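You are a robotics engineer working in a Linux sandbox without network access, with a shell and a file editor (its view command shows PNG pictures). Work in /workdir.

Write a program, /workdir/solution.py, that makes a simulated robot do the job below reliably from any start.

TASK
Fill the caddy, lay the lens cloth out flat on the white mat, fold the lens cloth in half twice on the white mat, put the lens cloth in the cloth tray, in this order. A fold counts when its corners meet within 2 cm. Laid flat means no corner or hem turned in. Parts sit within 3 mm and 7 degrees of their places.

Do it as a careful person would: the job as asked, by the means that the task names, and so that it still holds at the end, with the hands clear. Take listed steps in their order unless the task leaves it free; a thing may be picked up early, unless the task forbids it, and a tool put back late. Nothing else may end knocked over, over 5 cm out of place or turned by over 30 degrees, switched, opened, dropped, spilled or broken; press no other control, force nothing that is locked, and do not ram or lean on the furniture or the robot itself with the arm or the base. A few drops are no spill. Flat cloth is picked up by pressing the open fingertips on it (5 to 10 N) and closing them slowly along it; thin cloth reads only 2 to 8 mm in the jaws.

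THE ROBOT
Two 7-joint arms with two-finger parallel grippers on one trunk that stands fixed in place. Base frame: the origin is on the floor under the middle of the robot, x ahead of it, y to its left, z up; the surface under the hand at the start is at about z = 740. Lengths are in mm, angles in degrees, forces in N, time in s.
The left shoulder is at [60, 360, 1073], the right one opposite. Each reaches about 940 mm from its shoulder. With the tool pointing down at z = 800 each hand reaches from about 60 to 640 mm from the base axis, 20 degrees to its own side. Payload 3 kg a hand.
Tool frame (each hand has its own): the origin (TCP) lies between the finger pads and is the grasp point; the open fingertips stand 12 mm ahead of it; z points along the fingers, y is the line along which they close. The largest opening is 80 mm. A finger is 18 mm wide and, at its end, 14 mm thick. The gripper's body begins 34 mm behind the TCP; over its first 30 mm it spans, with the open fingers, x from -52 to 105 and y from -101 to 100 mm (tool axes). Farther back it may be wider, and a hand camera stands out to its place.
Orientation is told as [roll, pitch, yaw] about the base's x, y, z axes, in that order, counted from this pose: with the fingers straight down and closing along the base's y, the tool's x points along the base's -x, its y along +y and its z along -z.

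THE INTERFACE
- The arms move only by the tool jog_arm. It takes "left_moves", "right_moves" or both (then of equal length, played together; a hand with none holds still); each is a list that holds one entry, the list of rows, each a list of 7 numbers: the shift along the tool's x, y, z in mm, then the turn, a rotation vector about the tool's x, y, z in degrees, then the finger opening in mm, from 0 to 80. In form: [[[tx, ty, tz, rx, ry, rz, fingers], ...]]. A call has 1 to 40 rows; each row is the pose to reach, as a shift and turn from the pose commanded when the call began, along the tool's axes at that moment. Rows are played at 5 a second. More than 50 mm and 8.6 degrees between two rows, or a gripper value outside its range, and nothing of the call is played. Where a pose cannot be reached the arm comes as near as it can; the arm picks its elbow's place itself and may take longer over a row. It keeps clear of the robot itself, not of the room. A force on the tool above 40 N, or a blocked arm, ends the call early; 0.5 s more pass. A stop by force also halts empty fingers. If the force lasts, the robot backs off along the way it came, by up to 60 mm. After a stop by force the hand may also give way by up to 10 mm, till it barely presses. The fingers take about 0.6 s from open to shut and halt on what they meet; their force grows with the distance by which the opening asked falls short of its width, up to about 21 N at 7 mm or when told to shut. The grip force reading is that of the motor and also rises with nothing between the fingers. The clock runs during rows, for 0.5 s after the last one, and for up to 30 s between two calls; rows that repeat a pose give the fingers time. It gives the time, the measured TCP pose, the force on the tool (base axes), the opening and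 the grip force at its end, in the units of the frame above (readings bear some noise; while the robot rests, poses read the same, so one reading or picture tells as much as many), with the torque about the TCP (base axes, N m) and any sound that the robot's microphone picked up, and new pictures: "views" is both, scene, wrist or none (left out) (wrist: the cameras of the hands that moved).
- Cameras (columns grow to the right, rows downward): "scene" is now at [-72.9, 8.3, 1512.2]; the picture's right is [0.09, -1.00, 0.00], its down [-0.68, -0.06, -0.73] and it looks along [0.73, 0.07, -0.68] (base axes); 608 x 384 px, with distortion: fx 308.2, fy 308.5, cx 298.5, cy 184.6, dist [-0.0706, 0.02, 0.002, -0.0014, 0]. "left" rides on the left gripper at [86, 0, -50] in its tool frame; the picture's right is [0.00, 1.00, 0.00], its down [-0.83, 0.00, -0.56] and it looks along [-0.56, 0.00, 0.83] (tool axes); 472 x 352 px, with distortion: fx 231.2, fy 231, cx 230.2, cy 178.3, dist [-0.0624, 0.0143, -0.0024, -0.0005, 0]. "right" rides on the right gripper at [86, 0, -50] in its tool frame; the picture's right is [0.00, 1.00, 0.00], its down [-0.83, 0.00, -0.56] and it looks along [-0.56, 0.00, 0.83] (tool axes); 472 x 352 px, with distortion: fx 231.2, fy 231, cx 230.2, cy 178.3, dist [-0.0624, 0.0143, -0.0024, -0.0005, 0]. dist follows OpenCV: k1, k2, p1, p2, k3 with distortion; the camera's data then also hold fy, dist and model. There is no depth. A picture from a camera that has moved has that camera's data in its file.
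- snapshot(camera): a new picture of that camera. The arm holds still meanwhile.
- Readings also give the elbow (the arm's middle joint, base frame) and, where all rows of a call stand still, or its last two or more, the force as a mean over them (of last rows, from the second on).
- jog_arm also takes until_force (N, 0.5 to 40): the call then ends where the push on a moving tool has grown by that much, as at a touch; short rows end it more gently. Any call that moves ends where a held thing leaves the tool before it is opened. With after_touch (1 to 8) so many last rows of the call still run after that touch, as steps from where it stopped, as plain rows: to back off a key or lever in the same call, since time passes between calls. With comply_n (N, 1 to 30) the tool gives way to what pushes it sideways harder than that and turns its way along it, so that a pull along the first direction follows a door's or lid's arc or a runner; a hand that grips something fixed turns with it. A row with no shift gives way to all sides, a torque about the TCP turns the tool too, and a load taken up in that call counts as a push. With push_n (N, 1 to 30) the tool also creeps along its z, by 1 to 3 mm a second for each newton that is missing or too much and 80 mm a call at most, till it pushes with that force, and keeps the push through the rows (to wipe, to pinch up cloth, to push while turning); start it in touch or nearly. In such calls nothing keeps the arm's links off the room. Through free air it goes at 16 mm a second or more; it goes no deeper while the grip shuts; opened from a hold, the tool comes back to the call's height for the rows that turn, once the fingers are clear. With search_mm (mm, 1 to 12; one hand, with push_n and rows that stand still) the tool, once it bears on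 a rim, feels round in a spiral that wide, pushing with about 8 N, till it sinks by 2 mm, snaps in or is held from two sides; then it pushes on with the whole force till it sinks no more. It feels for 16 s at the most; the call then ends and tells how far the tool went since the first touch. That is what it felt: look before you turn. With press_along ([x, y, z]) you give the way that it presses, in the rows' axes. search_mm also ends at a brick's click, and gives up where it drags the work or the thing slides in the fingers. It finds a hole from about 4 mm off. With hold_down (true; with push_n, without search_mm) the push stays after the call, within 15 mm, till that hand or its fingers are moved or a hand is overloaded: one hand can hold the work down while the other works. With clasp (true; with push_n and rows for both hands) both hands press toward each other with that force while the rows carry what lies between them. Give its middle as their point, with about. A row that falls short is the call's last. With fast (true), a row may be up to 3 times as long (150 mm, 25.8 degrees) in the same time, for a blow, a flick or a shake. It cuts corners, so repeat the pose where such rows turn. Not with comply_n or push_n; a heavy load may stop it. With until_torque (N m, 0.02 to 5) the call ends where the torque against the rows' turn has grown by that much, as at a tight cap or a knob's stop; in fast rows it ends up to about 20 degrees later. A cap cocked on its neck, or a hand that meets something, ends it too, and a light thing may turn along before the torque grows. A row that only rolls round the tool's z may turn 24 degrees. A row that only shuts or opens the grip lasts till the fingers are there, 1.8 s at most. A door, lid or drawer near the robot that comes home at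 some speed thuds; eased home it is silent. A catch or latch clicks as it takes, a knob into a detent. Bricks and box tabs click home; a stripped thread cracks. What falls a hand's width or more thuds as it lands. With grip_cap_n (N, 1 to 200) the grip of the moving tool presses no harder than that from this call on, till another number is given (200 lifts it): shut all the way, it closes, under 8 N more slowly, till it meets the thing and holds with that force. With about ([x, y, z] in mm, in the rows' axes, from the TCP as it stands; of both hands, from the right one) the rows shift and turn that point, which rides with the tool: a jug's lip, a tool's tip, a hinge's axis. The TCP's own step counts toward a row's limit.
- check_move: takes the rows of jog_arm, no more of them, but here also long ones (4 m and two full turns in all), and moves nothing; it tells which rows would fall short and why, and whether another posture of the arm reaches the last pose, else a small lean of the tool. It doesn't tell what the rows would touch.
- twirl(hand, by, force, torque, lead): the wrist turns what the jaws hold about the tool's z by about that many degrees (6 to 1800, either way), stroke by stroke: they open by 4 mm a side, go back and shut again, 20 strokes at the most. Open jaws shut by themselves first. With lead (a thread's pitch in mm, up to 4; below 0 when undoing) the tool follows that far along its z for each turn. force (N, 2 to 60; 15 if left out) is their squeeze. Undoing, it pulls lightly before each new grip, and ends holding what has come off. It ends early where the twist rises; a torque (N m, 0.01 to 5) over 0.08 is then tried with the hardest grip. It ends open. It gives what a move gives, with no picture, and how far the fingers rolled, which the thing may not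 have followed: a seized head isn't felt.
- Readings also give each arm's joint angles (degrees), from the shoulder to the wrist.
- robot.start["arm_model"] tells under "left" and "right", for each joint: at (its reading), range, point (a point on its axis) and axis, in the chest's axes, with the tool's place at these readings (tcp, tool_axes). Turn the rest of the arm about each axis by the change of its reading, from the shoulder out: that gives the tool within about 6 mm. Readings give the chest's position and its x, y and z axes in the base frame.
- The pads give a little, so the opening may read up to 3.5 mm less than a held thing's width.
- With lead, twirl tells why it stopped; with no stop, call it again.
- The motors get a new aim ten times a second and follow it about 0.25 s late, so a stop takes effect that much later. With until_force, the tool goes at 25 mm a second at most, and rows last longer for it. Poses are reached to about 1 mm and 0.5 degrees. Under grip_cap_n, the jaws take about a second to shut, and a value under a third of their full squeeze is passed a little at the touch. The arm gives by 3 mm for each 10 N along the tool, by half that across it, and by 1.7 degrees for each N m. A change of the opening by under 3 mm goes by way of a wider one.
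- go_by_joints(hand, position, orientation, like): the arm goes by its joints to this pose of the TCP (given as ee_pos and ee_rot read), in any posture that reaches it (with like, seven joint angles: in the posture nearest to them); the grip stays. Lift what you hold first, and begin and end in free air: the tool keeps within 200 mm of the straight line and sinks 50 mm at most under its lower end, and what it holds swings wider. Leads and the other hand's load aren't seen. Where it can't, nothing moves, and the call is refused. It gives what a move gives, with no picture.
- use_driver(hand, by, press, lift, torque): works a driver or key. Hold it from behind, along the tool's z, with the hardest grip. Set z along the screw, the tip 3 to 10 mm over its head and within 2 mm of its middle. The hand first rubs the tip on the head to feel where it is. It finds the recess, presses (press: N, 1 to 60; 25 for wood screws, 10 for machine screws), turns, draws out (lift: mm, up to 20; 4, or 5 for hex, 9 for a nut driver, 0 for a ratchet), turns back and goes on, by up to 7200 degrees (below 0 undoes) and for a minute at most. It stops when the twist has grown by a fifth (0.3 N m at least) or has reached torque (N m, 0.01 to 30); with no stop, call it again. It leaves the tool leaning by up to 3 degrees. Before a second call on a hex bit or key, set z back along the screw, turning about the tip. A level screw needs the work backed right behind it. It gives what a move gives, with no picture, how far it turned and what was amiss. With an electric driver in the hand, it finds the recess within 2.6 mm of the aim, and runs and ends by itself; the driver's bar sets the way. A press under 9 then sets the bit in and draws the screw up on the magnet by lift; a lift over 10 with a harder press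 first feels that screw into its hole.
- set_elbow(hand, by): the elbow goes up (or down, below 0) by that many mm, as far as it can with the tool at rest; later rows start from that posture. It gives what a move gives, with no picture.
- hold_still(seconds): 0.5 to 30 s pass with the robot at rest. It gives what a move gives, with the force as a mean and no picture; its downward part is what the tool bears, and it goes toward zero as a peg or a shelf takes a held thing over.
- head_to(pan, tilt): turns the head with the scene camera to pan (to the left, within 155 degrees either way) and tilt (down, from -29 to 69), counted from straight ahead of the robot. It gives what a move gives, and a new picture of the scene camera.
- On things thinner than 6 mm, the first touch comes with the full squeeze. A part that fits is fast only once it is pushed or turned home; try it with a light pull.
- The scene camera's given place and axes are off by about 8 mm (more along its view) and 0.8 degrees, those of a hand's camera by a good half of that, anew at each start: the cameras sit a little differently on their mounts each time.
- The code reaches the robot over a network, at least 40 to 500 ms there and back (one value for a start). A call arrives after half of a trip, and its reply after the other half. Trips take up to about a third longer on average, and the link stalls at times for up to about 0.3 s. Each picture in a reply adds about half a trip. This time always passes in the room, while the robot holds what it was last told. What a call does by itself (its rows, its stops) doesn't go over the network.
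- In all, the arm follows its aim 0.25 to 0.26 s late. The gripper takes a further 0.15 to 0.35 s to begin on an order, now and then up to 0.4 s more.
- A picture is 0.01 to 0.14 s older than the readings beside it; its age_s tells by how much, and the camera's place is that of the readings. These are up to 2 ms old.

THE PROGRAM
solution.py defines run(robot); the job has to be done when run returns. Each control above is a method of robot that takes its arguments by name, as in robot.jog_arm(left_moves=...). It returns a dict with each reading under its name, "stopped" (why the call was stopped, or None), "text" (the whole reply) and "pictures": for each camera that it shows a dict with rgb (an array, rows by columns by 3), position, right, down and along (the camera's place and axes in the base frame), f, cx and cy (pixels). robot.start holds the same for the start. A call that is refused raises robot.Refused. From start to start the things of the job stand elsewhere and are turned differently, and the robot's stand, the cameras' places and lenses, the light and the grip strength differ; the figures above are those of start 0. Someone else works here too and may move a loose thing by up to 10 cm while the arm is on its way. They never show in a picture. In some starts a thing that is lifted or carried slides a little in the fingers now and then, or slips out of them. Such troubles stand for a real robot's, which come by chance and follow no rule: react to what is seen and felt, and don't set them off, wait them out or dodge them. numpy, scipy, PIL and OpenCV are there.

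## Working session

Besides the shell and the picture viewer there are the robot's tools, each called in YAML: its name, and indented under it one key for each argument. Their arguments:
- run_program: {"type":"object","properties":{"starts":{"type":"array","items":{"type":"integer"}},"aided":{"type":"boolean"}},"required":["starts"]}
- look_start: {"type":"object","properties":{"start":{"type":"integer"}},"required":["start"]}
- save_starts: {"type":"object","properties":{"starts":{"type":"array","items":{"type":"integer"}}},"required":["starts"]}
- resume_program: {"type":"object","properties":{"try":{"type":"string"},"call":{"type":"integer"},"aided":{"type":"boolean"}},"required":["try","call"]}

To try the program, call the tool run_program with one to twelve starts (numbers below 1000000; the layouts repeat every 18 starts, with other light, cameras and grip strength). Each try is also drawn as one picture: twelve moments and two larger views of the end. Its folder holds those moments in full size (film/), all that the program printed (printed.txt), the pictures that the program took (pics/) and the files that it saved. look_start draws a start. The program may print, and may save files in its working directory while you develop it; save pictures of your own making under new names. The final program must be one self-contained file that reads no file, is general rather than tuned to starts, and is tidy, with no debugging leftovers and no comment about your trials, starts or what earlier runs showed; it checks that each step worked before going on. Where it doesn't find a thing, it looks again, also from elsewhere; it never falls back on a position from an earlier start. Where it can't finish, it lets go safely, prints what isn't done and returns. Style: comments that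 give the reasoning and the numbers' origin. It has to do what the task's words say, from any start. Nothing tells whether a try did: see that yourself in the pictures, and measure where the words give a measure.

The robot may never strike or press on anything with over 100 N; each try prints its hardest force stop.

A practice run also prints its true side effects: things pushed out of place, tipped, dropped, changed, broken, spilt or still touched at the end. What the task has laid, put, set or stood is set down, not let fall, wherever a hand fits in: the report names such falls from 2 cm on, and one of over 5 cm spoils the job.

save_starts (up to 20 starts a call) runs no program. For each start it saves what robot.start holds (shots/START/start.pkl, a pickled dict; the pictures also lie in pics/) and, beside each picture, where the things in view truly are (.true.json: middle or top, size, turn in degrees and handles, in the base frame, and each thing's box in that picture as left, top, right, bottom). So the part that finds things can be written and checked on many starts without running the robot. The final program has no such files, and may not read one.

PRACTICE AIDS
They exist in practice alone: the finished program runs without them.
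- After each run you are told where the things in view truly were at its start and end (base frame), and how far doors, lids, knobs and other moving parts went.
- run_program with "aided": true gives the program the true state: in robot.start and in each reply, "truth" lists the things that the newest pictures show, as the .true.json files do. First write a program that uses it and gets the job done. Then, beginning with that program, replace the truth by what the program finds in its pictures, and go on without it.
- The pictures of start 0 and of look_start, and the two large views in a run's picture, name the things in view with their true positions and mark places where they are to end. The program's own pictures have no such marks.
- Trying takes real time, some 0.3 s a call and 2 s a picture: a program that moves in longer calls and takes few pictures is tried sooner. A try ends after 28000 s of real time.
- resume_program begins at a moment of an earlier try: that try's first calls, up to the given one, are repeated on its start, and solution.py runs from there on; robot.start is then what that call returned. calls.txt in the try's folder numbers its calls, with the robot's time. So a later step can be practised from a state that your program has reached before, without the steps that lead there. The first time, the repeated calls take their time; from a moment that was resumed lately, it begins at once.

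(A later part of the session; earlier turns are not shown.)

View /workdir/tmp/a.png

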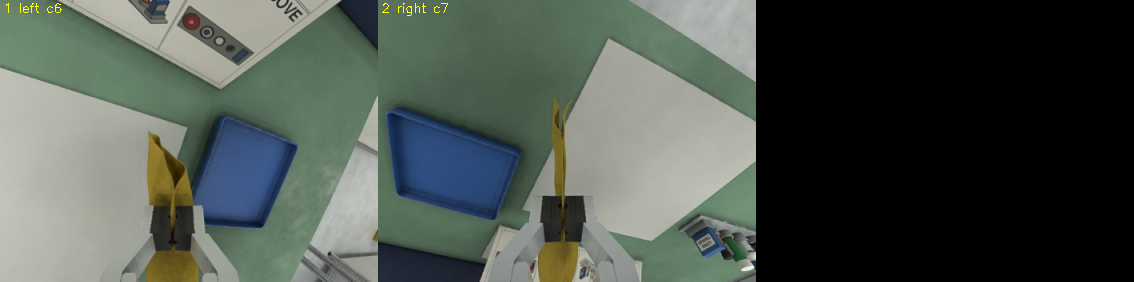

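```bash
cd /workdir && ls && wc -l src/*.py dev/*.py && cat src/00_head.py src/10_arms.py
```

```text
__pycache__
dev
pics
runs
shots
solution.py
src
start0
tmp
    42 src/00_head.py
   192 src/10_arms.py
   164 src/20_view.py
   134 src/30_mat.py
   289 src/40_parts.py
    65 src/50_bench.py
   470 src/60_caddy.py
    89 src/70_sheet.py
   218 src/80_cloth.py
    39 src/85_fold.py
    51 dev/cadlog.py
    33 dev/cl.py
    16 dev/dbg.py
    30 dev/e1.py
    28 dev/e2.py
     7 dev/e3.py
    10 dev/e4.py
    71 dev/explib.py
    17 dev/load.py
    39 dev/log.py
    15 dev/mont.py
     8 dev/r16.py
    13 dev/restore.py
    32 dev/shots.py
    16 dev/t_cal.py
    21 dev/t_cal2.py
    23 dev/t_col.py
    28 dev/t_geo.py
    33 dev/t_geo2.py
    28 dev/t_lie.py
    30 dev/t_parts.py
    21 dev/t_plan.py
    27 dev/t_slip.py
    14 dev/t_sw.py
    12 dev/tab.py
    29 dev/x1.py
    24 dev/x10.py
    17 dev/x11.py
    16 dev/x12.py
    15 dev/x13.py
    23 dev/x2.py
    18 dev/x3.py
     9 dev/x4.py
    15 dev/x5.py
    16 dev/x6.py
    27 dev/x7.py
    19 dev/x8.py
    20 dev/x9.py
     8 dev/xs.py
  2581 total
"""Fill the lens-cleaning caddy, lay the lens cloth flat on the mat, fold it twice and put it in its tray.

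Lengths are in mm, angles in degrees, forces in N, places in the base frame.
"""
import itertools

import cv2
import numpy as np
from scipy import ndimage
from scipy.optimize import least_squares, minimize
from scipy.spatial.distance import cdist
from scipy.spatial.transform import Rotation


class Trouble(Exception):
    """A step that cannot be finished."""


def unit(v):
    v = np.asarray(v, float)
    return v / max(np.linalg.norm(v), 1e-9)


def heading(degrees):
    return np.array([np.cos(np.radians(degrees)), np.sin(np.radians(degrees))])


def azimuth(v):
    return float(np.degrees(np.arctan2(v[1], v[0])))


def wrap(degrees, period=360.0):
    return (degrees + period / 2) % period - period / 2


def left_of(v):
    return np.array([-v[1], v[0]])


def dist(a, b):
    return float(np.linalg.norm(np.asarray(a, float) - np.asarray(b, float)))


# ---------------------------------------------------------------------------------------------- arms
#
# A pose is [x, y, z, yaw, lean_x, lean_y]: the tool points down, is turned by yaw about the vertical, and its
# fingers then swing toward the lean vector by that vector's length. The hand camera looks toward the azimuth
# "yaw" and the fingers close across it. Yaw is never wrapped, so straight lines between poses wind the wrist
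# in a known way.

HANDS = ("left", "right")
SIDE = {"left": 1.0, "right": -1.0}
OTHER = {"left": "right", "right": "left"}
SHOULDER = {h: np.array([60.0, 360.0 * SIDE[h], 1073.0]) for h in HANDS}
DOWN = np.diag([-1.0, 1.0, -1.0])
TIP = 12.0              # the fingertips stand this far ahead of the TCP
# Sections of a finger from its tip back: tool z, half its width, and how far its inner and outer faces lie outside
# the pad's plane. The tip's figures are the task's, the flare behind the pad was read from the hand cameras.
FINGER = ((12.0, 9.0, 0.0, 14.0), (-9.0, 9.0, 0.0, 16.0), (-34.0, 11.0, 6.0, 30.0))
PALM = ((-52.0, 105.0), (-101.0, 101.0), (-200.0, -34.0))      # the task's figures, taken on up to the wrist
# From the arm model: shoulder to wrist centre at full stretch, and the wrist centre's offsets from the TCP.
STRETCH, WRIST_BACK, WRIST_ASIDE = 719.0, 207.0, 88.0
# The last joint turns from -209 to 119, so yaw may differ this much from the arm's own azimuth (left arm;
# the right one is its mirror image). 20 degrees are kept in hand, since the elbow's place shifts the limit.
YAW_RANGE = (-189.0, 99.0)


def pose(xy, z, yaw=0.0, lean=(0.0, 0.0)):
    return np.array([xy[0], xy[1], z, yaw, lean[0], lean[1]], float)


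def shifted(p, x=0.0, y=0.0, z=0.0):
    return p + [x, y, z, 0, 0, 0]


def at_height(p, z):
    return shifted(p, z=z - p[2])


def swing(lean):
    return Rotation.from_rotvec([lean[1], -lean[0], 0.0], degrees=True).as_matrix()


def axes(p):
    """The tool's x, y and z as columns."""
    c, s = heading(p[3])
    return swing(p[4:]) @ np.array([[c, -s, 0], [s, c, 0], [0, 0, 1]]) @ DOWN


def pose_of(position, rotation, near_yaw):
    z = rotation[:, 2]
    lean = unit(z[:2]) * np.degrees(np.arccos(np.clip(-z[2], -1, 1)))
    yaw = azimuth((swing(lean).T @ rotation @ DOWN)[:, 0])
    return np.array([*position, near_yaw + wrap(yaw - near_yaw), *lean])


def tipped(p, pivot, toward, degrees):
    """The pose turned about a pivot, so that what stood upright leans that way."""
    turn = swing(-degrees * np.asarray(toward))
    return pose_of(pivot + turn @ (p[:3] - pivot), turn @ axes(p), p[3])


def outward(hand, xy):
    return unit(np.asarray(xy[:2]) - SHOULDER[hand][:2])


def spare_reach(hand, p):
    """How much farther the arm could stretch at this pose; below 0 it falls short."""
    z = axes(p)[:, 2]
    to_shoulder = SHOULDER[hand] - (p[:3] - WRIST_BACK * z)
    along = to_shoulder @ z
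    return STRETCH - np.hypot(along, np.linalg.norm(to_shoulder - along * z) - WRIST_ASIDE)


def yaw_room(hand, p):
    """Degrees left before the wrist's stop."""
    turn = SIDE[hand] * (p[3] - azimuth(outward(hand, p)))
    return min(turn - YAW_RANGE[0], YAW_RANGE[1] - turn)


def within_reach(hand, p, spare=15.0, most=70.0):
    """The pose, leaned outward just as far as the reach needs."""
    q = p.copy()
    while spare_reach(hand, q) < spare and np.linalg.norm(q[4:]) < most:
        q[4:] += outward(hand, q)
    return q


def hand_gap(p, opening, points):
    """The least room between the hand and these points; below 0 they would touch."""
    q = (points - p[:3]) @ axes(p)
    heights, half, inner, outer = np.array(FINGER[::-1]).T
    x, y, z = abs(q[:, 0]), abs(q[:, 1]) - opening / 2, q[:, 2]
    fingers = [x - np.interp(z, heights, half), np.interp(z, heights, inner) - y, y - np.interp(z, heights, outer),
               z - TIP]
    low, high = np.array(PALM).T
    return float(min(np.max(fingers, 0).min(), np.maximum(low - q, q - high).max(1).min()))


def palm_corners(p):
    return p[:3] + np.array(list(itertools.product(*PALM))) @ axes(p).T


def palm_height(p):
    return palm_corners(p)[:, 2].min()


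class Arms:
    """Moves the hands through poses and keeps the newest readings."""

    def __init__(self, robot):
        self.robot = robot
        self.reply = robot.start
        self.aim = {h: np.zeros(6) for h in HANDS}
        self.opening = {h: float(np.clip(robot.start[h + "_gripper_width"], 0, 80)) for h in HANDS}
        for hand in HANDS:
            self.aim[hand] = self.measured(hand)

    def measured(self, hand):
        rotation = Rotation.from_euler("xyz", self.reply[hand + "_ee_rot"], degrees=True).as_matrix() @ DOWN
        return pose_of(self.reply[hand + "_ee_pos"], rotation, self.aim[hand][3])

    def width(self, hand):
        return self.reply[hand + "_gripper_width"]

    def force(self, hand):
        return np.array(self.reply[hand + "_force"], float)

    def move(self, ways, step=45.0, turn=8.0, rest=0, **options):
        """ways: for each hand a list of poses, or of (pose, opening); both lists are played in step.

        step and turn are the most that a row may shift and turn, rest the number of rows that stand still at
        the end. Tells whether the way was played to its end.
        """
        rows = {h: [(self.aim[h], self.opening[h])] for h in ways}
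        for leg in zip(*ways.values()):
            goals = {h: w if isinstance(w, tuple) else (w, rows[h][-1][1]) for h, w in zip(ways, leg)}
            gaps = {h: goals[h][0] - rows[h][-1][0] for h in ways}
            count = max(max(np.linalg.norm(d[:3]) / step, (abs(d[3]) + np.linalg.norm(d[4:])) / turn, 1)
                        for d in gaps.values())
            count = int(np.ceil(count - 1e-6))
            for h in ways:
                start = rows[h][-1][0]
                rows[h] += [(start + gaps[h] * (i + 1) / count, goals[h][1]) for i in range(count)]
        return self.play({h: r[1:] + r[-1:] * rest for h, r in rows.items()}, **options)

    def play(self, rows, **options):
        """Plays (pose, opening) rows, in as many calls as it takes."""
        while any(rows.values()):
            moves = {h: self._relative(h, r[:40]) for h, r in rows.items()}
            count = min(len(m) for m in moves.values())
            self.reply = self.robot.jog_arm(**{h + "_moves": [m[:count]] for h, m in moves.items()}, **options)
            for h in rows:
                goal, self.opening[h] = rows[h][count - 1]
                self.aim[h] = goal.copy()
                # After a stop, a push or a pose out of reach the robot aims at where the tool has got to.
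                astray = dist(self.measured(h)[:3], goal[:3]) > 12
                if self.reply["stopped"] or "push_n" in options or astray:
                    self.aim[h] = self.measured(h)
            if self.reply["stopped"]:
                return False
            rows = {h: r[count:] for h, r in rows.items()}
        return True

    def _relative(self, hand, rows):
        """Rows in the tool's axes, as far as a rotation vector tells them without doubt (under a half turn)."""
        start, base, out = self.aim[hand], axes(self.aim[hand]), []
        for p, opening in rows:
            turn = Rotation.from_matrix(base.T @ axes(p)).as_rotvec(degrees=True)
            if np.linalg.norm(turn) > 165:
                break
            out.append([float(v) for v in (*(base.T @ (p[:3] - start[:3])), *turn, np.clip(opening, 0, 80))])
        return out

    def go(self, hand, *way, **options):
        return self.move({hand: list(way)}, **options)

    def trim(self, hand, goal):
        """Takes out what is left between the resting tool and the goal."""
        for _ in range(2):
            now = self.measured(hand)
            if dist(now[:3], goal[:3]) < 0.4 and dist(now[3:], goal[3:]) < 0.4:
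                break
            self.aim[hand] = now
            self.go(hand, goal, rest=2)
        self.aim[hand] = goal.copy()

    def grip(self, openings, rows=3, **options):
        """Sets the fingers of one hand or of both, with the tool standing still."""
        return self.play({h: [(self.aim[h], w)] * rows for h, w in openings.items()}, **options)

    def wait(self, seconds):
        self.reply = self.robot.hold_still(seconds=seconds)
```

```bash
cd /workdir && cat src/70_sheet.py src/80_cloth.py
```

```text
# ------------------------------------------------------------------------------------ seeing the cloth

CLOTH_SIDE = 280.0      # as measured on the cloth lying flat
CLOTH_TOP = MAT_TOP + 2.0


class Shape:
    """The cloth's outline on the table: what all the pictures that show a place agree to be yellow."""

    def __init__(self, views, z=CLOTH_TOP):
        self.grid = Grid((400, -800), (1080, 800), 2.0)
        yellow, self.shown = np.ones(self.grid.xy.shape[:2]), np.zeros(self.grid.xy.shape[:2], bool)
        for view in views:
            pixels = view.pixels(lifted(self.grid.xy, z))
            shown = sample(view.mask("clear"), pixels) > 0.99
            yellow[shown] = np.minimum(yellow, sample(view.mask("yellow"), pixels))[shown]
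            self.shown |= shown
        mask = ndimage.binary_opening(ndimage.gaussian_filter(yellow * self.shown, 0.7) > 0.5)
        labels, count = ndimage.label(mask)
        self.mask = ndimage.binary_fill_holes(labels == 1 + np.argmax(np.bincount(labels.ravel(), minlength=2)[1:]))
        self.points = self.grid.xy[self.mask]
        self.area = len(self.points) * self.grid.cell ** 2
        self.depth = ndimage.distance_transform_edt(self.mask) * self.grid.cell
        rings, _ = cv2.findContours(self.mask.astype(np.uint8), cv2.RETR_EXTERNAL, cv2.CHAIN_APPROX_NONE)
        self.rim = self.grid.place(rings[0][:, 0, ::-1]) if rings else np.zeros((0, 2))

    def corners(self):
        """The outline's sharp points: their places, the ways into the cloth from them and their angles."""
        radius = 40.0
        disc = spread((radius, 2), (radius, 2))
        disc = disc[np.linalg.norm(disc, axis=1) <= radius]
        filled = self.grid.value(self.mask, self.rim[:, None] + disc)
        angles = 360 * filled.mean(1)
        sharpest = ndimage.minimum_filter1d(angles, 25, mode="wrap")
        found = []
        for i in np.flatnonzero((angles == sharpest) & (angles < 150)):
            if all(dist(self.rim[i], other[0]) > 20 for other in found):
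                found.append((self.rim[i], unit(filled[i] @ disc), angles[i]))
        return found

    def hems(self):
        """Pairs of square corners with a whole side of the cloth between them, best first: the left corner, the
        right one and the way into the cloth."""
        found = []
        for (a, into_a, angle_a), (b, into_b, angle_b) in itertools.combinations(self.corners(), 2):
            along = unit(b - a)
            inward = left_of(along) * np.sign(left_of(along) @ (into_a + into_b))
            skew = max(abs(wrap(azimuth(into) - azimuth(inward + way))) for into, way in ((into_a, along), (into_b, -along)))
            outside = np.max((a - self.rim) @ inward)
            # In turn: the side's length, the corners' angles, their directions, and cloth beyond the hem.
            flaws = np.array([abs(dist(a, b) - CLOTH_SIDE) / 35, max(abs(angle_a - 98), abs(angle_b - 98)) / 30,
                              skew / 28, outside / 25])
            if flaws.max() < 1:
                found.append((flaws.sum(), *((a, b) if a[1] > b[1] else (b, a)), inward))
        return [f[1:] for f in sorted(found, key=lambda f: f[0])]

    def box(self):
        """The smallest rectangle round the outline: its middle, the turn of its sides, and its size along them."""
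        turn = wrap(cv2.minAreaRect(self.rim.astype(np.float32))[2], 90)
        local = turned(self.rim, -turn)
        return turned((local.min(0) + local.max(0)) / 2, turn), turn, np.ptp(local, axis=0) + self.grid.cell


def hanging_tip(views, top):
    """The lowest point of the cloth that hangs from top, and the cloth's middle 20 above that; None if there is none.

    Space that any picture shows to be free of yellow is carved away. What stays is close to the cloth round its
    lowest point, if one camera is about level with that.
    """
    cell = 3.0
    space = top[:3] + spread((150, cell), (150, cell))[:, None] @ np.eye(3)[:2] + np.outer(
        np.arange(-60, TABLE - top[2], -cell), [0, 0, 1])
    kept, shown = np.ones(space.shape[:2], bool), np.zeros(space.shape[:2])
    for view in views:
        pixels = view.pixels(space[kept])
        clear = sample(view.mask("clear"), pixels) > 0.99
        shown[kept] += clear
        kept[kept] = ~clear | (sample(ndimage.maximum_filter(view.mask("yellow"), 3), pixels) > 0.3)
    side = int(np.sqrt(len(space)))
    labels, count = ndimage.label((kept & (shown >= 2)).reshape(side, side, -1), np.ones((3, 3, 3)))
    sizes = np.bincount(labels.ravel(), minlength=2)[1:]
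    if sizes.max() < 100:
        return None
    cloth = space[labels.reshape(kept.shape) == 1 + sizes.argmax()]
    low = np.sort(cloth[:, 2])[3]
    tip = cloth[cloth[:, 2] <= low + cell].mean(0)
    slice_ = cloth[(abs(cloth[:, 2] - low - 20) < 7) & (np.linalg.norm(cloth - tip, axis=1) < 45)]
    return tip, slice_.mean(0) if len(slice_) else tip

# --------------------------------------------------------------------------------- handling the cloth

class Mishap(Exception):
    """A try that has come to nothing. The cloth is put down and taken as it then lies."""


class Handling:
    """The moves that all work on the cloth is made of."""

    TOUCH = CLOTH_TOP + TIP     # the TCP's height when the fingertips rest on the cloth
    BITE = 48.0                 # the opening for a pinch; under 44 the cloth does not rise between the fingers
    INSET = (42.0, 18.0)        # a pinch this far from two hems has both fingertips wholly on the cloth
    DRAW = 36.0                 # how far the hand moves on while it undoes a pinch

    def __init__(self, bench):
        self.bench, self.arms, self.mat = bench, bench.arms, bench.mat
        self.holding = set()

    def carry(self, ways, **options):
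        """Plays a move that has to run to its end, with the cloth still in the hands that hold it."""
        done = self.arms.move(ways, **options)
        self.check(done)

    def check(self, done=True):
        # Shut jaws read up to 1, one layer of cloth 1.5 or more.
        empty = {h for h in self.holding if self.arms.width(h) < 1.2}
        self.holding -= empty
        if empty or not done:
            raise Mishap("the cloth is not in the fingers" if empty else self.arms.reply["stopped"])

    def facing(self, middle, gap, z, tilt=0.0):
        """Poses gap apart across the table, with each camera on the outside, where there is room for it."""
        return {h: within_reach(h, pose(middle + np.array([0, SIDE[h] * gap / 2]), z, -90 * SIDE[h], (0, -tilt * SIDE[h])))
                for h in HANDS}

    def together(self, *stations, **options):
        self.carry({h: [s[h] for s in stations] for h in stations[0]}, **options)

    def pinch(self, takes, opening=BITE, force=7.5):
        """Presses the open fingertips on the cloth and closes them slowly along it."""
        self.together({h: (at_height(p, 860), opening) for h, p in takes.items()},
                      {h: shifted(p, z=8) for h, p in takes.items()}, step=40)
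        openings = [opening] * 6 + list(np.arange(opening - 4, 0, -4)) + [0, 0, 0]
        done = self.arms.play({h: [(self.arms.aim[h], w) for w in openings] for h in takes}, push_n=force)
        self.holding |= set(takes)
        self.check(done)

    def release(self, hands, opening=BITE, rise=110.0):
        self.holding -= set(hands)
        self.arms.grip({h: opening for h in hands}, rows=2)
        self.arms.move({h: [shifted(self.arms.aim[h], z=rise)] for h in hands}, step=30)

    def smooth_out(self, hands, outward_way, opening=BITE + 8, force=4.0):
        """Undoes a pinch on the mat. The hand moves on as it opens, so the inner fingertip keeps the cloth taut
        while the outer one draws the pleat out."""
        arms = self.arms
        self.holding -= set(hands)
        starts = {h: at_height(arms.aim[h], self.TOUCH + 4) for h in hands}
        arms.move({h: [starts[h]] for h in hands}, step=10)
        shares = [0, 0, 0, *np.linspace(0, 1, 12)[1:], 1]
        arms.play({h: [(shifted(starts[h], *(share * self.DRAW * outward_way)), share * opening) for share in shares]
                   for h in hands}, push_n=force)
        arms.move({h: [shifted(arms.aim[h], z=110)] for h in hands}, step=30)

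    def drag(self, starts, ends, force=4.0):
        """Presses the shut fingertips on the cloth and slides it along. They move the top layer alone."""
        arms = self.arms
        self.together({h: (at_height(p, max(arms.aim[h][2], 800)), 0) for h, p in starts.items()},
                      {h: shifted(p, z=30) for h, p in starts.items()}, {h: shifted(p, z=5) for h, p in starts.items()})
        count = int(max(dist(starts[h][:2], ends[h][:2]) for h in starts) / 8) + 2
        shares = [0] * 5 + list(np.linspace(0, 1, count)[1:]) + [1]
        self.check(arms.play({h: [(arms.aim[h] + share * (ends[h] - starts[h]), 0) for share in shares] for h in starts},
                             push_n=force))
        self.together({h: shifted(arms.aim[h], z=50) for h in starts}, step=25)

    def stretch(self, most):
        """Draws the hands apart till the cloth between them is taut, and gives their distance then."""
        left, right = (self.arms.aim[h] for h in HANDS)
        step = unit(left[:3] - right[:3]) * (most - dist(left[:3], right[:3])) / 2
        taut = not self.arms.move({"left": [shifted(left, *step)], "right": [shifted(right, *-step)]},
                                  step=2.5, until_force=2.5)
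        self.check()
        return dist(*(self.arms.aim[h][:3] for h in HANDS)) if taut else np.inf

    def lay_toward(self, gap, depth, end):
        """Lays the hanging cloth down while drawing it toward the robot. Its lower edge has to meet the mat at a
        flat angle, or it would be rolled under."""
        stations = [(depth + 50, depth + 40), (depth + 50, depth + 8), (depth - 10, depth - 25), (25, 45), (0, 24)]
        self.together(*[self.facing(end + [x, 0], gap, MAT_TOP + z, 8) for x, z in stations], step=30, rest=1)

    def view_from_above(self, hand, xy, yaw=0.0):
        """The camera stands 340 over the table, and 300 either way round xy shows clear of the fingers."""
        spot = within_reach(hand, pose(xy - 90 * heading(yaw), 1030, yaw))
        ways = {hand: [at_height(self.arms.aim[hand], max(self.arms.aim[hand][2], 900)), (spot, 80)]}
        if not self.holding:
            other = OTHER[hand]
            ways[other] = [at_height(self.arms.aim[other], max(self.arms.aim[other][2], 900)),
                           (pose((480, xy[1] + 380 * SIDE[other]), 1030, -20 * SIDE[other]), 80)]
        self.carry(ways, rest=2)
        return self.bench.look(hand)

    def see(self, xy):
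        hand = "right" if xy[1] < 0 else "left"
        return Shape([self.view_from_above(hand, xy)])


class Spreading(Handling):
    """Lays the cloth out flat.

    The lowest point of a hanging cloth is a corner, and the lowest point under that one is the opposite corner. Held
    by both, the cloth is laid down as a triangle, whose tip is a neighbour of either. Hung from two neighbours it
    opens out. A corner taken in the air may be twisted, so the cloth is laid once more by the two free ones.
    """

    def __init__(self, bench):
        super().__init__(bench)
        # Between the shoulders, but over the mat's side of the tray and the caddy, should the cloth slip.
        self.spot = np.array([self.mat.middle[0] - 60, np.clip(0, self.mat.middle[1] - 130, self.mat.middle[1] + 50)])
        # On the mat with 5 and 8 to spare, as near to both arms as can be.
        room = (self.mat.side - CLOTH_SIDE) / 2
        self.place = self.mat.middle + [5 - room, np.clip(-self.mat.middle[1], 8 - room, room - 8)]

    def gather(self, shape):
        """Takes hold of the cloth where it is broadest, away from the table's edge. Gives the hand."""
        x = shape.grid.xy[..., 0]
        _, xy = shape.grid.peak((np.minimum(shape.depth, 40) + x / 50) * (shape.depth > 0))
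        hand = "right" if xy[1] < 60 else "left"
        self.pinch({hand: within_reach(hand, pose(xy, self.TOUCH + 4, -90 * SIDE[hand]))}, opening=72, force=5)
        self.carry({hand: [shifted(self.arms.aim[hand], z=80)]}, step=15)
        return hand

    def take_lowest(self, holder):
        """The other hand takes the lowest point from the side; both end level with each other."""
        arms, hand = self.arms, OTHER[holder]
        top = within_reach(holder, pose(self.spot, 1200, -90 * SIDE[holder]))
        yaw = azimuth(outward(hand, self.spot)) - 25 * SIDE[hand]

        def aside(point, back, across=0.0):
            # Leaning by 60 the camera looks level, and the palm passes the cloth above the tip.
            return pose(point[:2] - back * heading(yaw) + across * SIDE[hand] * heading(yaw + 90), point[2], yaw,
                        60 * heading(yaw))

        middle = lifted(self.spot, 980)
        self.carry({holder: [at_height(arms.aim[holder], 1170), top],
                    hand: [(at_height(arms.aim[hand], max(arms.aim[hand][2], 1000)), 80), aside(middle, 190, 130)]}, rest=4)
        views = [self.bench.look(hand)]
        self.carry({hand: [aside(middle, 200, -30)]}, rest=2)
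        for last in (False, True):
            views.append(self.bench.look(hand))
            found = hanging_tip(views, top)
            if found is None or found[0][2] < 815:
                raise Mishap("the hanging cloth's tip was not seen")
            grip = found[1]
            if not last:
                self.carry({hand: [aside(grip + [0, 0, 25], 130)]}, rest=2)
        self.carry({hand: [aside(grip, 70), aside(grip, -2)]}, step=25, rest=1)
        arms.grip({hand: 0}, rows=2)
        self.holding.add(hand)
        self.check()
        # On an arc, so that the hands keep their distance.
        gap = np.clip(dist(top[:3], grip) - 25, 170, 320)
        ends = self.facing(self.spot, gap, 1120, 10)
        vias = {h: (arms.aim[h] + ends[h]) / 2 for h in HANDS}
        between = vias[hand][:3] - vias[holder][:3]
        wider = unit(between) * (gap - np.linalg.norm(between)) / 2
        self.together({hand: shifted(vias[hand], *wider), holder: shifted(vias[holder], *-wider)}, ends, step=35)

    def drop_end(self, hand):
        self.holding.discard(hand)
        self.arms.grip({hand: 80}, rows=2)
        self.carry({hand: [shifted(self.arms.aim[hand], y=110 * SIDE[hand], z=20)]})

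    def hold_diagonal(self, holder):
        """Gives the distance between the grips."""
        self.take_lowest(holder)
        for _ in range(3):
            self.drop_end(holder)
            holder = OTHER[holder]
            self.take_lowest(holder)
            gap = self.stretch(410)
            if 335 < gap < np.inf:
                return gap
        raise Mishap("no two opposite corners were found")

    def hold_neighbours(self, gap):
        """From the diagonal hold: lays the triangle, and the right hand changes over to the upper layer's tip."""
        middle = np.array([self.mat.middle[0] - 180, self.place[1] - 10])
        self.lay_toward(gap - 6, 205, middle)
        self.release(["right"])
        shape = Shape([self.view_from_above("right", middle + [90, -20], 80)])
        if shape.area < 0.3 * CLOTH_SIDE ** 2:
            raise Mishap("the cloth does not lie as a triangle")
        tip = shape.rim[shape.rim[:, 0] > shape.rim[:, 0].max() - 5].mean(0)
        to_left, to_right = (unit(middle + [0, SIDE[h] * gap / 2] - tip) for h in HANDS)
        take = pose(tip + 50 * to_right + 30 * to_left, self.TOUCH, azimuth(to_left))
        self.pinch({"right": within_reach("right", take)})
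        self.together(self.facing(middle + [80, 40], 200, 900, 10), self.facing(middle + [130, 0], 200, 1110, 10), step=30)
        gap = self.stretch(300)
        if gap == np.inf:
            raise Mishap("the hands do not hold one hem")
        return gap

    def take_hem(self, left, right, inward):
        """Pinches the two corners of a hem and lifts the cloth clear. Gives the distance between the grips."""
        along = unit(right - left)
        takes = {h: pose(corner + self.INSET[0] * inward + self.INSET[1] * SIDE[h] * along, self.TOUCH,
                         -90 * SIDE[h] + wrap(azimuth(along) + 90)) for h, corner in zip(HANDS, (left, right))}
        self.pinch({h: within_reach(h, p, 8) for h, p in takes.items()})
        gap = dist(*(p[:2] for p in takes.values()))
        self.together({h: shifted(self.arms.aim[h], *(40 * inward), 80) for h in HANDS}, step=20)
        self.together(self.facing(self.place - [40, 0], gap, 1060), step=35, rest=2)
        return gap

    def lay_away(self, gap):
        depth, end = CLOTH_SIDE - self.INSET[0], self.place + [CLOTH_SIDE / 2 - self.INSET[0], 0]
        stations = [(depth + 45, depth + 40), (depth + 45, depth + 8), (depth - 15, depth - 25), (15, 60), (0, 45), (0, 22)]
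        self.together(*[self.facing(end - [x, 0], gap, MAT_TOP + z) for x, z in stations], step=25, rest=1)
```

```bash
cd /workdir && cat src/85_fold.py; for f in dev/mk.sh dev/cl.py dev/r16.py dev/xs.py dev/x3.py dev/x5.py dev/x6.py dev/x13.py dev/last.sh dev/log.py dev/dbg.py dev/shots.py dev/restore.py dev/lg.sh; do echo "#### $f"; cat $f; done
```

```text
class Folding(Handling):
    """Folds the flat cloth twice and puts it in the tray."""

    def fold_first(self, shape):
        """Lifts the cloth by its middle line, so that the halves hang side by side, and lays them down together."""
        middle, turn, size = shape.box()
        gap = size[1] - 2 * self.INSET[1]
        self.pinch({h: within_reach(h, pose(middle + SIDE[h] * gap / 2 * heading(turn + 90), self.TOUCH,
                                            turn - 90 * SIDE[h]), 8) for h in HANDS})
        self.together({h: shifted(self.arms.aim[h], z=170) for h in HANDS}, step=25)
        self.lay_toward(gap, 130, np.array([self.mat.middle[0] - 135, middle[1]]))
        self.release(HANDS, 40)

    def scoop(self, hand, edge, inward, opening=60.0):
        """Takes all layers at an edge: one fingertip slides on the mat, the other presses on the cloth."""
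        take = pose(edge + (opening / 2 - 8) * inward, self.TOUCH, wrap(azimuth(inward) + 90, 180), 4 * inward)
        self.pinch({hand: within_reach(hand, take, 8)}, opening, 5.5)

    def fold_second(self, shape):
        middle, turn, size = shape.box()
        hand = "left" if self.mat.middle[1] > 0 else "right"
        out = SIDE[hand] * heading(turn + 90)
        self.scoop(hand, middle + size[1] / 2 * out, -out)
        out, end = np.array([0, SIDE[hand]]), self.mat.middle + [-70, 25 * SIDE[hand]]

        def at(along, z):
            return within_reach(hand, pose(end + along * out, MAT_TOP + z))

        self.carry({hand: [shifted(self.arms.aim[hand], *(-30 * out), 100), at(50, 290)]}, step=25, rest=2)
        self.bench.look("scene")
        self.carry({hand: [at(50, 252), at(-10, 220), at(-150, 105)]}, step=20, rest=1)
        self.bench.look(hand)
        self.carry({hand: [at(-110, 95)]}, step=20, rest=1)
        self.bench.look(hand)
        self.carry({hand: [at(-75, 60), at(-62, 30)]}, step=15, rest=1)
        self.bench.look(hand)
        self.smooth_out([hand], out)
#### dev/mk.sh
#!/bin/bash
cd /workdir; cat $(ls src/*.py | grep -v 99_) dev/dbg.py dev/log.py "$@" > solution.py; python3 -c "import py_compile;py_compile.compile('solution.py',doraise=True)" && python3 -m pyflakes solution.py 2>/dev/null | head
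#### dev/cl.py

# ---- cloth experiment helpers
def tc(v):
    t=truth_of({'truth':v.truth},'lens cloth')
    return t and f"own {[[int(x) for x in c] for c in t['own_corners']]} top {t['top_z']} open {t['lies_open']}"
_lk3=Bench.look
def _lk4(self,name):
    v=_lk3(self,name)
    if getattr(self,'cloth_log',0): log(f'[{_CLOCK[0]:.0f}s c{_CLOCK[1]}] shot {v.shot} {name}',tc(v))
    return v
Bench.look=_lk4
_ht=hanging_tip
def hanging_tip(views,top):
    r=_ht(views,top); log('  tip',fmt(r)); return r
_ca=Handling.carry
def _ca2(self,ways,**k):
    _ca(self,ways,**k)
    for h,w in ways.items():
        g=w[-1][0] if isinstance(w[-1],tuple) else w[-1]; e=self.arms.measured(h)-g
        if np.abs(e).max()>6 and 'push_n' not in k: log(f'   c{_CLOCK[1]} off',h,fmt(g),fmt(e),self.arms.reply[h+'_joint angles'])
Handling.carry=_ca2
_pi=Handling.pinch
def _pi2(self,takes,*a,**k):
    try: _pi(self,takes,*a,**k)
    finally: log(f'[{_CLOCK[0]:.0f}s c{_CLOCK[1]}] pinch',*[f'{h[0]} {fmt(self.arms.measured(h))} w{self.arms.width(h)} F{self.arms.reply[h+"_force"][2]}' for h in takes])
Handling.pinch=_pi2
trace(Handling,'stretch')
def begin(robot):
    if 'left_ee_pos' not in robot.start: robot.start=robot.hold_still(seconds=.5)
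    return Bench(Spy(robot))
def desc(s):
    mid,turn,size=s.box()
    log('  shape area',fmt(s.area/280**2),'box',fmt(mid),fmt(turn),fmt(size),'corners',[(c[0].astype(int).tolist(),int(c[2])) for c in s.corners()],'hems',len(s.hems()))
#### dev/r16.py

def restore(b,yaws=None):
    b.mounts.update({k:np.array(v) for k,v in {'left': [5.965, -3.74, -4.088, -0.413, 0.325, -0.173], 'right': [0.003, 3.167, -1.528, -0.15, 0.297, 0.058], 'scene': [3.009, -2.056, 7.556, 0.297, 0.921, 0.218]}.items()})
    b.whites.update({k:np.array(v) for k,v in {'left': [186.664, 189.113, 178.617], 'right': [184.641, 187.355, 177.5], 'scene': [184.559, 188.711, 184.0]}.items()})
    b.mat=Square([739.397, 100.58],-0.04595152634190408,339.46473047210947); b.tray=Square([848.0, -212.0],1.0,190); b.cloth_log=1
    for h in HANDS:
        if b.arms.width(h)<14: b.arms.opening[h]=0

#### dev/xs.py
def pair(mid,ang,gap,z,tilt=8.):
    d=heading(ang)
    return {h:within_reach(h,pose(np.asarray(mid)+SIDE[h]*d*gap/2,z,ang-180*(h=='left'),-tilt*SIDE[h]*d),8) for h in HANDS}
def sync(A):
    for h in HANDS: A.aim[h]=A.measured(h)
def lay(f,ang,gap,depth,end,way,tilt=8):
    st=[(depth+50,depth+40),(depth+50,depth+8),(depth-10,depth-25),(25,45),(0,24)]
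    f.together(*[pair(end-a*way,ang,gap,MAT_TOP+z,tilt) for a,z in st],step=30,rest=1)
#### dev/x3.py
def run(robot):
    b=begin(robot); A=b.arms
    try:
        b.survey(); Filling(b).run(); log('filled',_CLOCK); b.cloth_log=1
        c=Spreading(b); xy=Shape(b.first_views).points.mean(0)
        for t in range(3):
            s=c.see(xy); xy=s.points.mean(0)
            try: h=c.gather(s); break
            except Mishap as e: log('mishap',e); A.move({k:[(at_height(A.aim[k],1000),80)] for k in HANDS})
        gap=c.hold_diagonal(h); gap=c.hold_neighbours(gap); b.look('scene')
        c.lay_toward(gap-4,255,np.array([545,c.place[1]])); c.release(HANDS)
        s=c.see(c.place); desc(s)
        far=[h for h in s.hems() if h[2][0]<-0.5]
        if not far: raise Mishap('no far hem')
        gap=c.take_hem(*far[0]); b.look('scene'); c.lay_away(gap); log('laid',_CLOCK); c.release(HANDS)
        s=c.see(c.place); desc(s); print('laid')
    except (Trouble,Mishap) as e: print('TROUBLE',e)
    finally: save_all(b); print(round(time.time()-_T0))
#### dev/x5.py
def run(robot):
    b=begin(robot); A=b.arms; restore(b)
    try:
        c=Spreading(b); f=Folding(b)
        c.release(HANDS); s=c.see(c.place); desc(s)
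        st={'left':pose((607,180),c.TOUCH,-90),'right':pose((623,-58),c.TOUCH,90)}
        c.drag(st,{'left':pose((545,205),c.TOUCH,-90),'right':pose((545,-33),c.TOUCH,90)})
        s=c.see(c.place-[40,0]); desc(s); log('drag1',_CLOCK)
        m,t,z=s.box()
        st={h:within_reach(h,pose(m+(z[0]/2-18)*heading(t)+SIDE[h]*(z[1]/2-20)*heading(t+90),c.TOUCH,-90*SIDE[h])) for h in HANDS}
        en={h:within_reach(h,pose(c.place+[122,SIDE[h]*120],c.TOUCH,-90*SIDE[h])) for h in HANDS}
        c.drag(st,en)
        s=c.see(c.place); desc(s); log('drag2',_CLOCK)
    except (Trouble,Mishap) as e: print('TROUBLE',e)
    finally: save_all(b); print(round(time.time()-_T0))
#### dev/x6.py
def run(robot):
    b=begin(robot); A=b.arms; restore(b)
    try:
        f=Folding(b)
        s=Shape([b.look('left')]); desc(s)
        middle, turn, size = s.box()
        gap = size[1] - 2 * 22
        f.pinch({h: within_reach(h, pose(middle + SIDE[h] * gap / 2 * heading(turn + 90), f.TOUCH, turn - 90 * SIDE[h]), 8) for h in HANDS},opening=62)
        b.look('scene')
        f.together({h: shifted(A.aim[h], z=170) for h in HANDS}, step=25,rest=2); b.look('scene'); b.look('left')
        f.lay_toward(gap, 130, np.array([b.mat.middle[0] - 110, middle[1]])); b.look('left')
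        f.release(HANDS, 40)
        s=f.see(b.mat.middle-[50,0]); desc(s); log('fold1',_CLOCK)
        A.go("right",(pose((690,-170),860,90,(0,15)),80),rest=2); b.look("right")
    except (Trouble,Mishap) as e: print('TROUBLE',e); b.look('left'); b.look('right')
    finally: save_all(b); print(round(time.time()-_T0))
#### dev/x13.py
def run(robot):
    b=begin(robot); A=b.arms; restore(b)
    try:
        f=Folding(b)
        s=Shape([b.look('left')]); middle, turn, size = s.box()
        gap = size[1] - 2 * 22
        f.pinch(pair(middle,turn+90,gap,f.TOUCH,0),opening=62)
        f.together({h: shifted(A.aim[h], z=170) for h in HANDS}, step=25,rest=2); sync(A)
        ang=20; centre=np.array([718.,70]); way=heading(ang+90); end=centre+50*way; mid=end-180*way
        f.together(*[pair(middle+(mid-middle)*k/4,90+(ang-90)*k/4,gap,925,0) for k in (1,2,3,4)],step=25,turn=5,rest=3); b.look('right')
        lay(f,ang,gap,130,end,way,0); b.look('scene')
        f.release(HANDS, 40)
        s=f.see(centre); desc(s); log('fold1',_CLOCK)
    except (Trouble,Mishap) as e: print('TROUBLE',e); b.look('left'); b.look('right')
    finally: save_all(b); print(round(time.time()-_T0))
#### dev/last.sh
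#!/bin/bash
# log and contact sheet of the newest run: last.sh cols scale ids
cd /workdir; date +%H:%M; r=$(ls runs | tail -1); echo $r; dev/lg.sh $r; python3 dev/shots.py tmp/a.png $1 $2 $r:$3
#### dev/log.py

_LOG=open('log.txt','w')
def log(*a):
    print(*a,file=_LOG); _LOG.flush()
def fmt(v):
    if isinstance(v,np.ndarray): return str(np.round(v,1).tolist()) if v.size<=12 else f'<{v.shape}>'
    if isinstance(v,(float,np.floating)): return f'{v:.2f}'
    if isinstance(v,(list,tuple)): return '('+', '.join(fmt(x) for x in v[:8])+')'
    if isinstance(v,dict): return '{'+', '.join(f'{k}:{fmt(x)}' for k,x in v.items())+'}'
    if hasattr(v,'name'): return str(v.name)
    return str(v)[:60]
_CLOCK=[0,0]
def trace(cls,*names):
    for n in names:
        def mk(f,n=n):
            def g(self,*a,**k):
                r=f(self,*a,**k); log(f'[{_CLOCK[0]:.0f}s c{_CLOCK[1]}] {n}{fmt(a)} -> {fmt(r)}'); return r
            return g
        setattr(cls,n,mk(getattr(cls,n)))
class Spy:
    def __init__(s,r): s._r=r; s.start=r.start; s.Refused=r.Refused; s.last=None
    def __getattr__(s,n):
        f=getattr(s._r,n)
        def g(**k):
            r=f(**k); _CLOCK[1]+=1; s.last=r
            if isinstance(r,dict) and 'clock' in r:
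                _CLOCK[0]=r['clock']
                if r.get('stopped') and 'as much as was asked' not in str(r['stopped']) : log(f'[{r["clock"]:.0f}s c{_CLOCK[1]}] !! {n} stopped: {r["stopped"]}')
                if r.get('sound'): log('   sound',r['sound'])
            return r
        return g
_look=Bench.look; _SHOTS=[]
def _look2(self,name):
    v=_look(self,name); r=self.robot.last
    _SHOTS.append(dict(name=name,pic=r['pictures'][name],tool=v.tool,opening=v.opening,truth=r.get('truth'),clock=_CLOCK[0],call=_CLOCK[1]))
    v.shot=len(_SHOTS)-1; v.truth=r.get('truth'); return v
Bench.look=_look2
def save_all(bench):
    keep(dict(shots=_SHOTS,mounts=bench.mounts,whites=bench.whites,mat=bench.mat and (bench.mat.middle,bench.mat.turn,bench.mat.side)),'all')
#### dev/dbg.py

# ---- development aids (never part of the final program)
import pickle, time
_T0=time.time()
def truth_of(r,name):
    for t in r.get('truth',[]) or []:
        if t['name']==name: return t
def keep(obj,name):
    pickle.dump(obj,open(name+'.pkl','wb'))
def say(arms,tag,hands=HANDS):
    r=arms.reply
    print(f"[{r['clock']:.0f}s] {tag} "+' | '.join(f"{h[0]} {np.round(arms.measured(h),1).tolist()} w{arms.width(h)} F{r[h+'_force']}" for h in hands)+(f" STOP {r['stopped']}" if r['stopped'] else ''))
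def tcloth(r,tag=''):
    t=truth_of(r,'lens cloth')
    if t: print('   CLOTH',tag,[[int(v) for v in c] for c in t['own_corners']],'top',t['top_z'],'open',t['lies_open'])
    return t
#### dev/shots.py
import sys; sys.path.insert(0,'/workdir/dev')
from load import *
L=lib()
def load(run):
    d=pickle.load(open(f'/workdir/runs/{run}/all.pkl','rb'))
    vs=[]
    for i,s in enumerate(d['shots']):
        v=L.View(s['name'],s['pic'],d['mounts'],d['whites'],s['tool'],s['opening']); v.truth=s['truth']; v.shot=i; v.call=s['call']; v.clock=s['clock']; v.tag=s.get('tag'); vs.append(v)
    return vs,(L.Square(*d['mat']) if d['mat'] else None)
def tr(v,name):
    for t in v.truth or []:
        if t['name']==name: return t
def img(v,scale=1,label=None):
    im=np.clip(v.raw,0,255).astype(np.uint8)[...,::-1].copy()
    if scale!=1: im=cv2.resize(im,None,fx=scale,fy=scale,interpolation=cv2.INTER_CUBIC if scale>1 else cv2.INTER_AREA)
    cv2.putText(im,label or f'{v.shot} {v.name} c{v.call}',(3,12),0,0.42,(0,255,255),1)
    return im
def dots(im,px,scale,col=(0,0,255),r=1):
    for p in np.reshape(px,(-1,2)): cv2.circle(im,(int(round((p[0]+.5)*scale-.5)),int(round((p[1]+.5)*scale-.5))),r,col,-1)
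def sheet(ims,cols,out):
    h=max(i.shape[0] for i in ims); w=max(i.shape[1] for i in ims)
    rows=-(-len(ims)//cols); S=np.zeros((rows*h,cols*w,3),np.uint8)
    for k,i in enumerate(ims): S[k//cols*h:k//cols*h+i.shape[0],k%cols*w:k%cols*w+i.shape[1]]=i
    cv2.imwrite(out,S)
if __name__=='__main__':
    out,cols,scale=sys.argv[1],int(sys.argv[2]),float(sys.argv[3]); ims=[]
    for a in sys.argv[4:]:
        run,ids=a.split(':'); vs,_=load(run)
        for t in ids.split(','):
            r=range(int(t.split('-')[0]),min(int(t.split('-')[1])+1,len(vs))) if '-' in t[1:] else [int(t)]
            ims+=[img(vs[i],scale) for i in r if i<len(vs)]
    sheet(ims,cols,out)
#### dev/restore.py
import sys,pickle,numpy as np
sys.path.insert(0,'/workdir/dev')
from shots import *
run=sys.argv[1]; d=pickle.load(open(f'/workdir/runs/{run}/all.pkl','rb')); vs,mat=load(run); t=L.find_tray(vs[:6])
r=lambda a:[round(float(x),3) for x in a]
print(f'''
def restore(b,yaws=None):
    b.mounts.update({{k:np.array(v) for k,v in { {k:r(v) for k,v in d['mounts'].items()} }.items()}})
    b.whites.update({{k:np.array(v) for k,v in { {k:r(v) for k,v in d['whites'].items()} }.items()}})
    b.mat=Square({r(mat.middle)},{mat.turn},{mat.side}); b.tray=Square({r(t.middle)},{t.turn},190); b.cloth_log=1
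    for h in HANDS:
        if b.arms.width(h)<14: b.arms.opening[h]=0
''')
#### dev/lg.sh
#!/bin/bash
# compact cloth log of a run
f=/workdir/runs/$1/log.txt; if grep -q '^filled' $f; then sed -n '/^filled/,$p' $f; else cat $f; fi | sed 's/\[[0-9]*s c\([0-9]*\)\] /c\1 /; s/, /,/g' | grep -v "${2:-XXXX}" | cut -c1-${W:-175}
```

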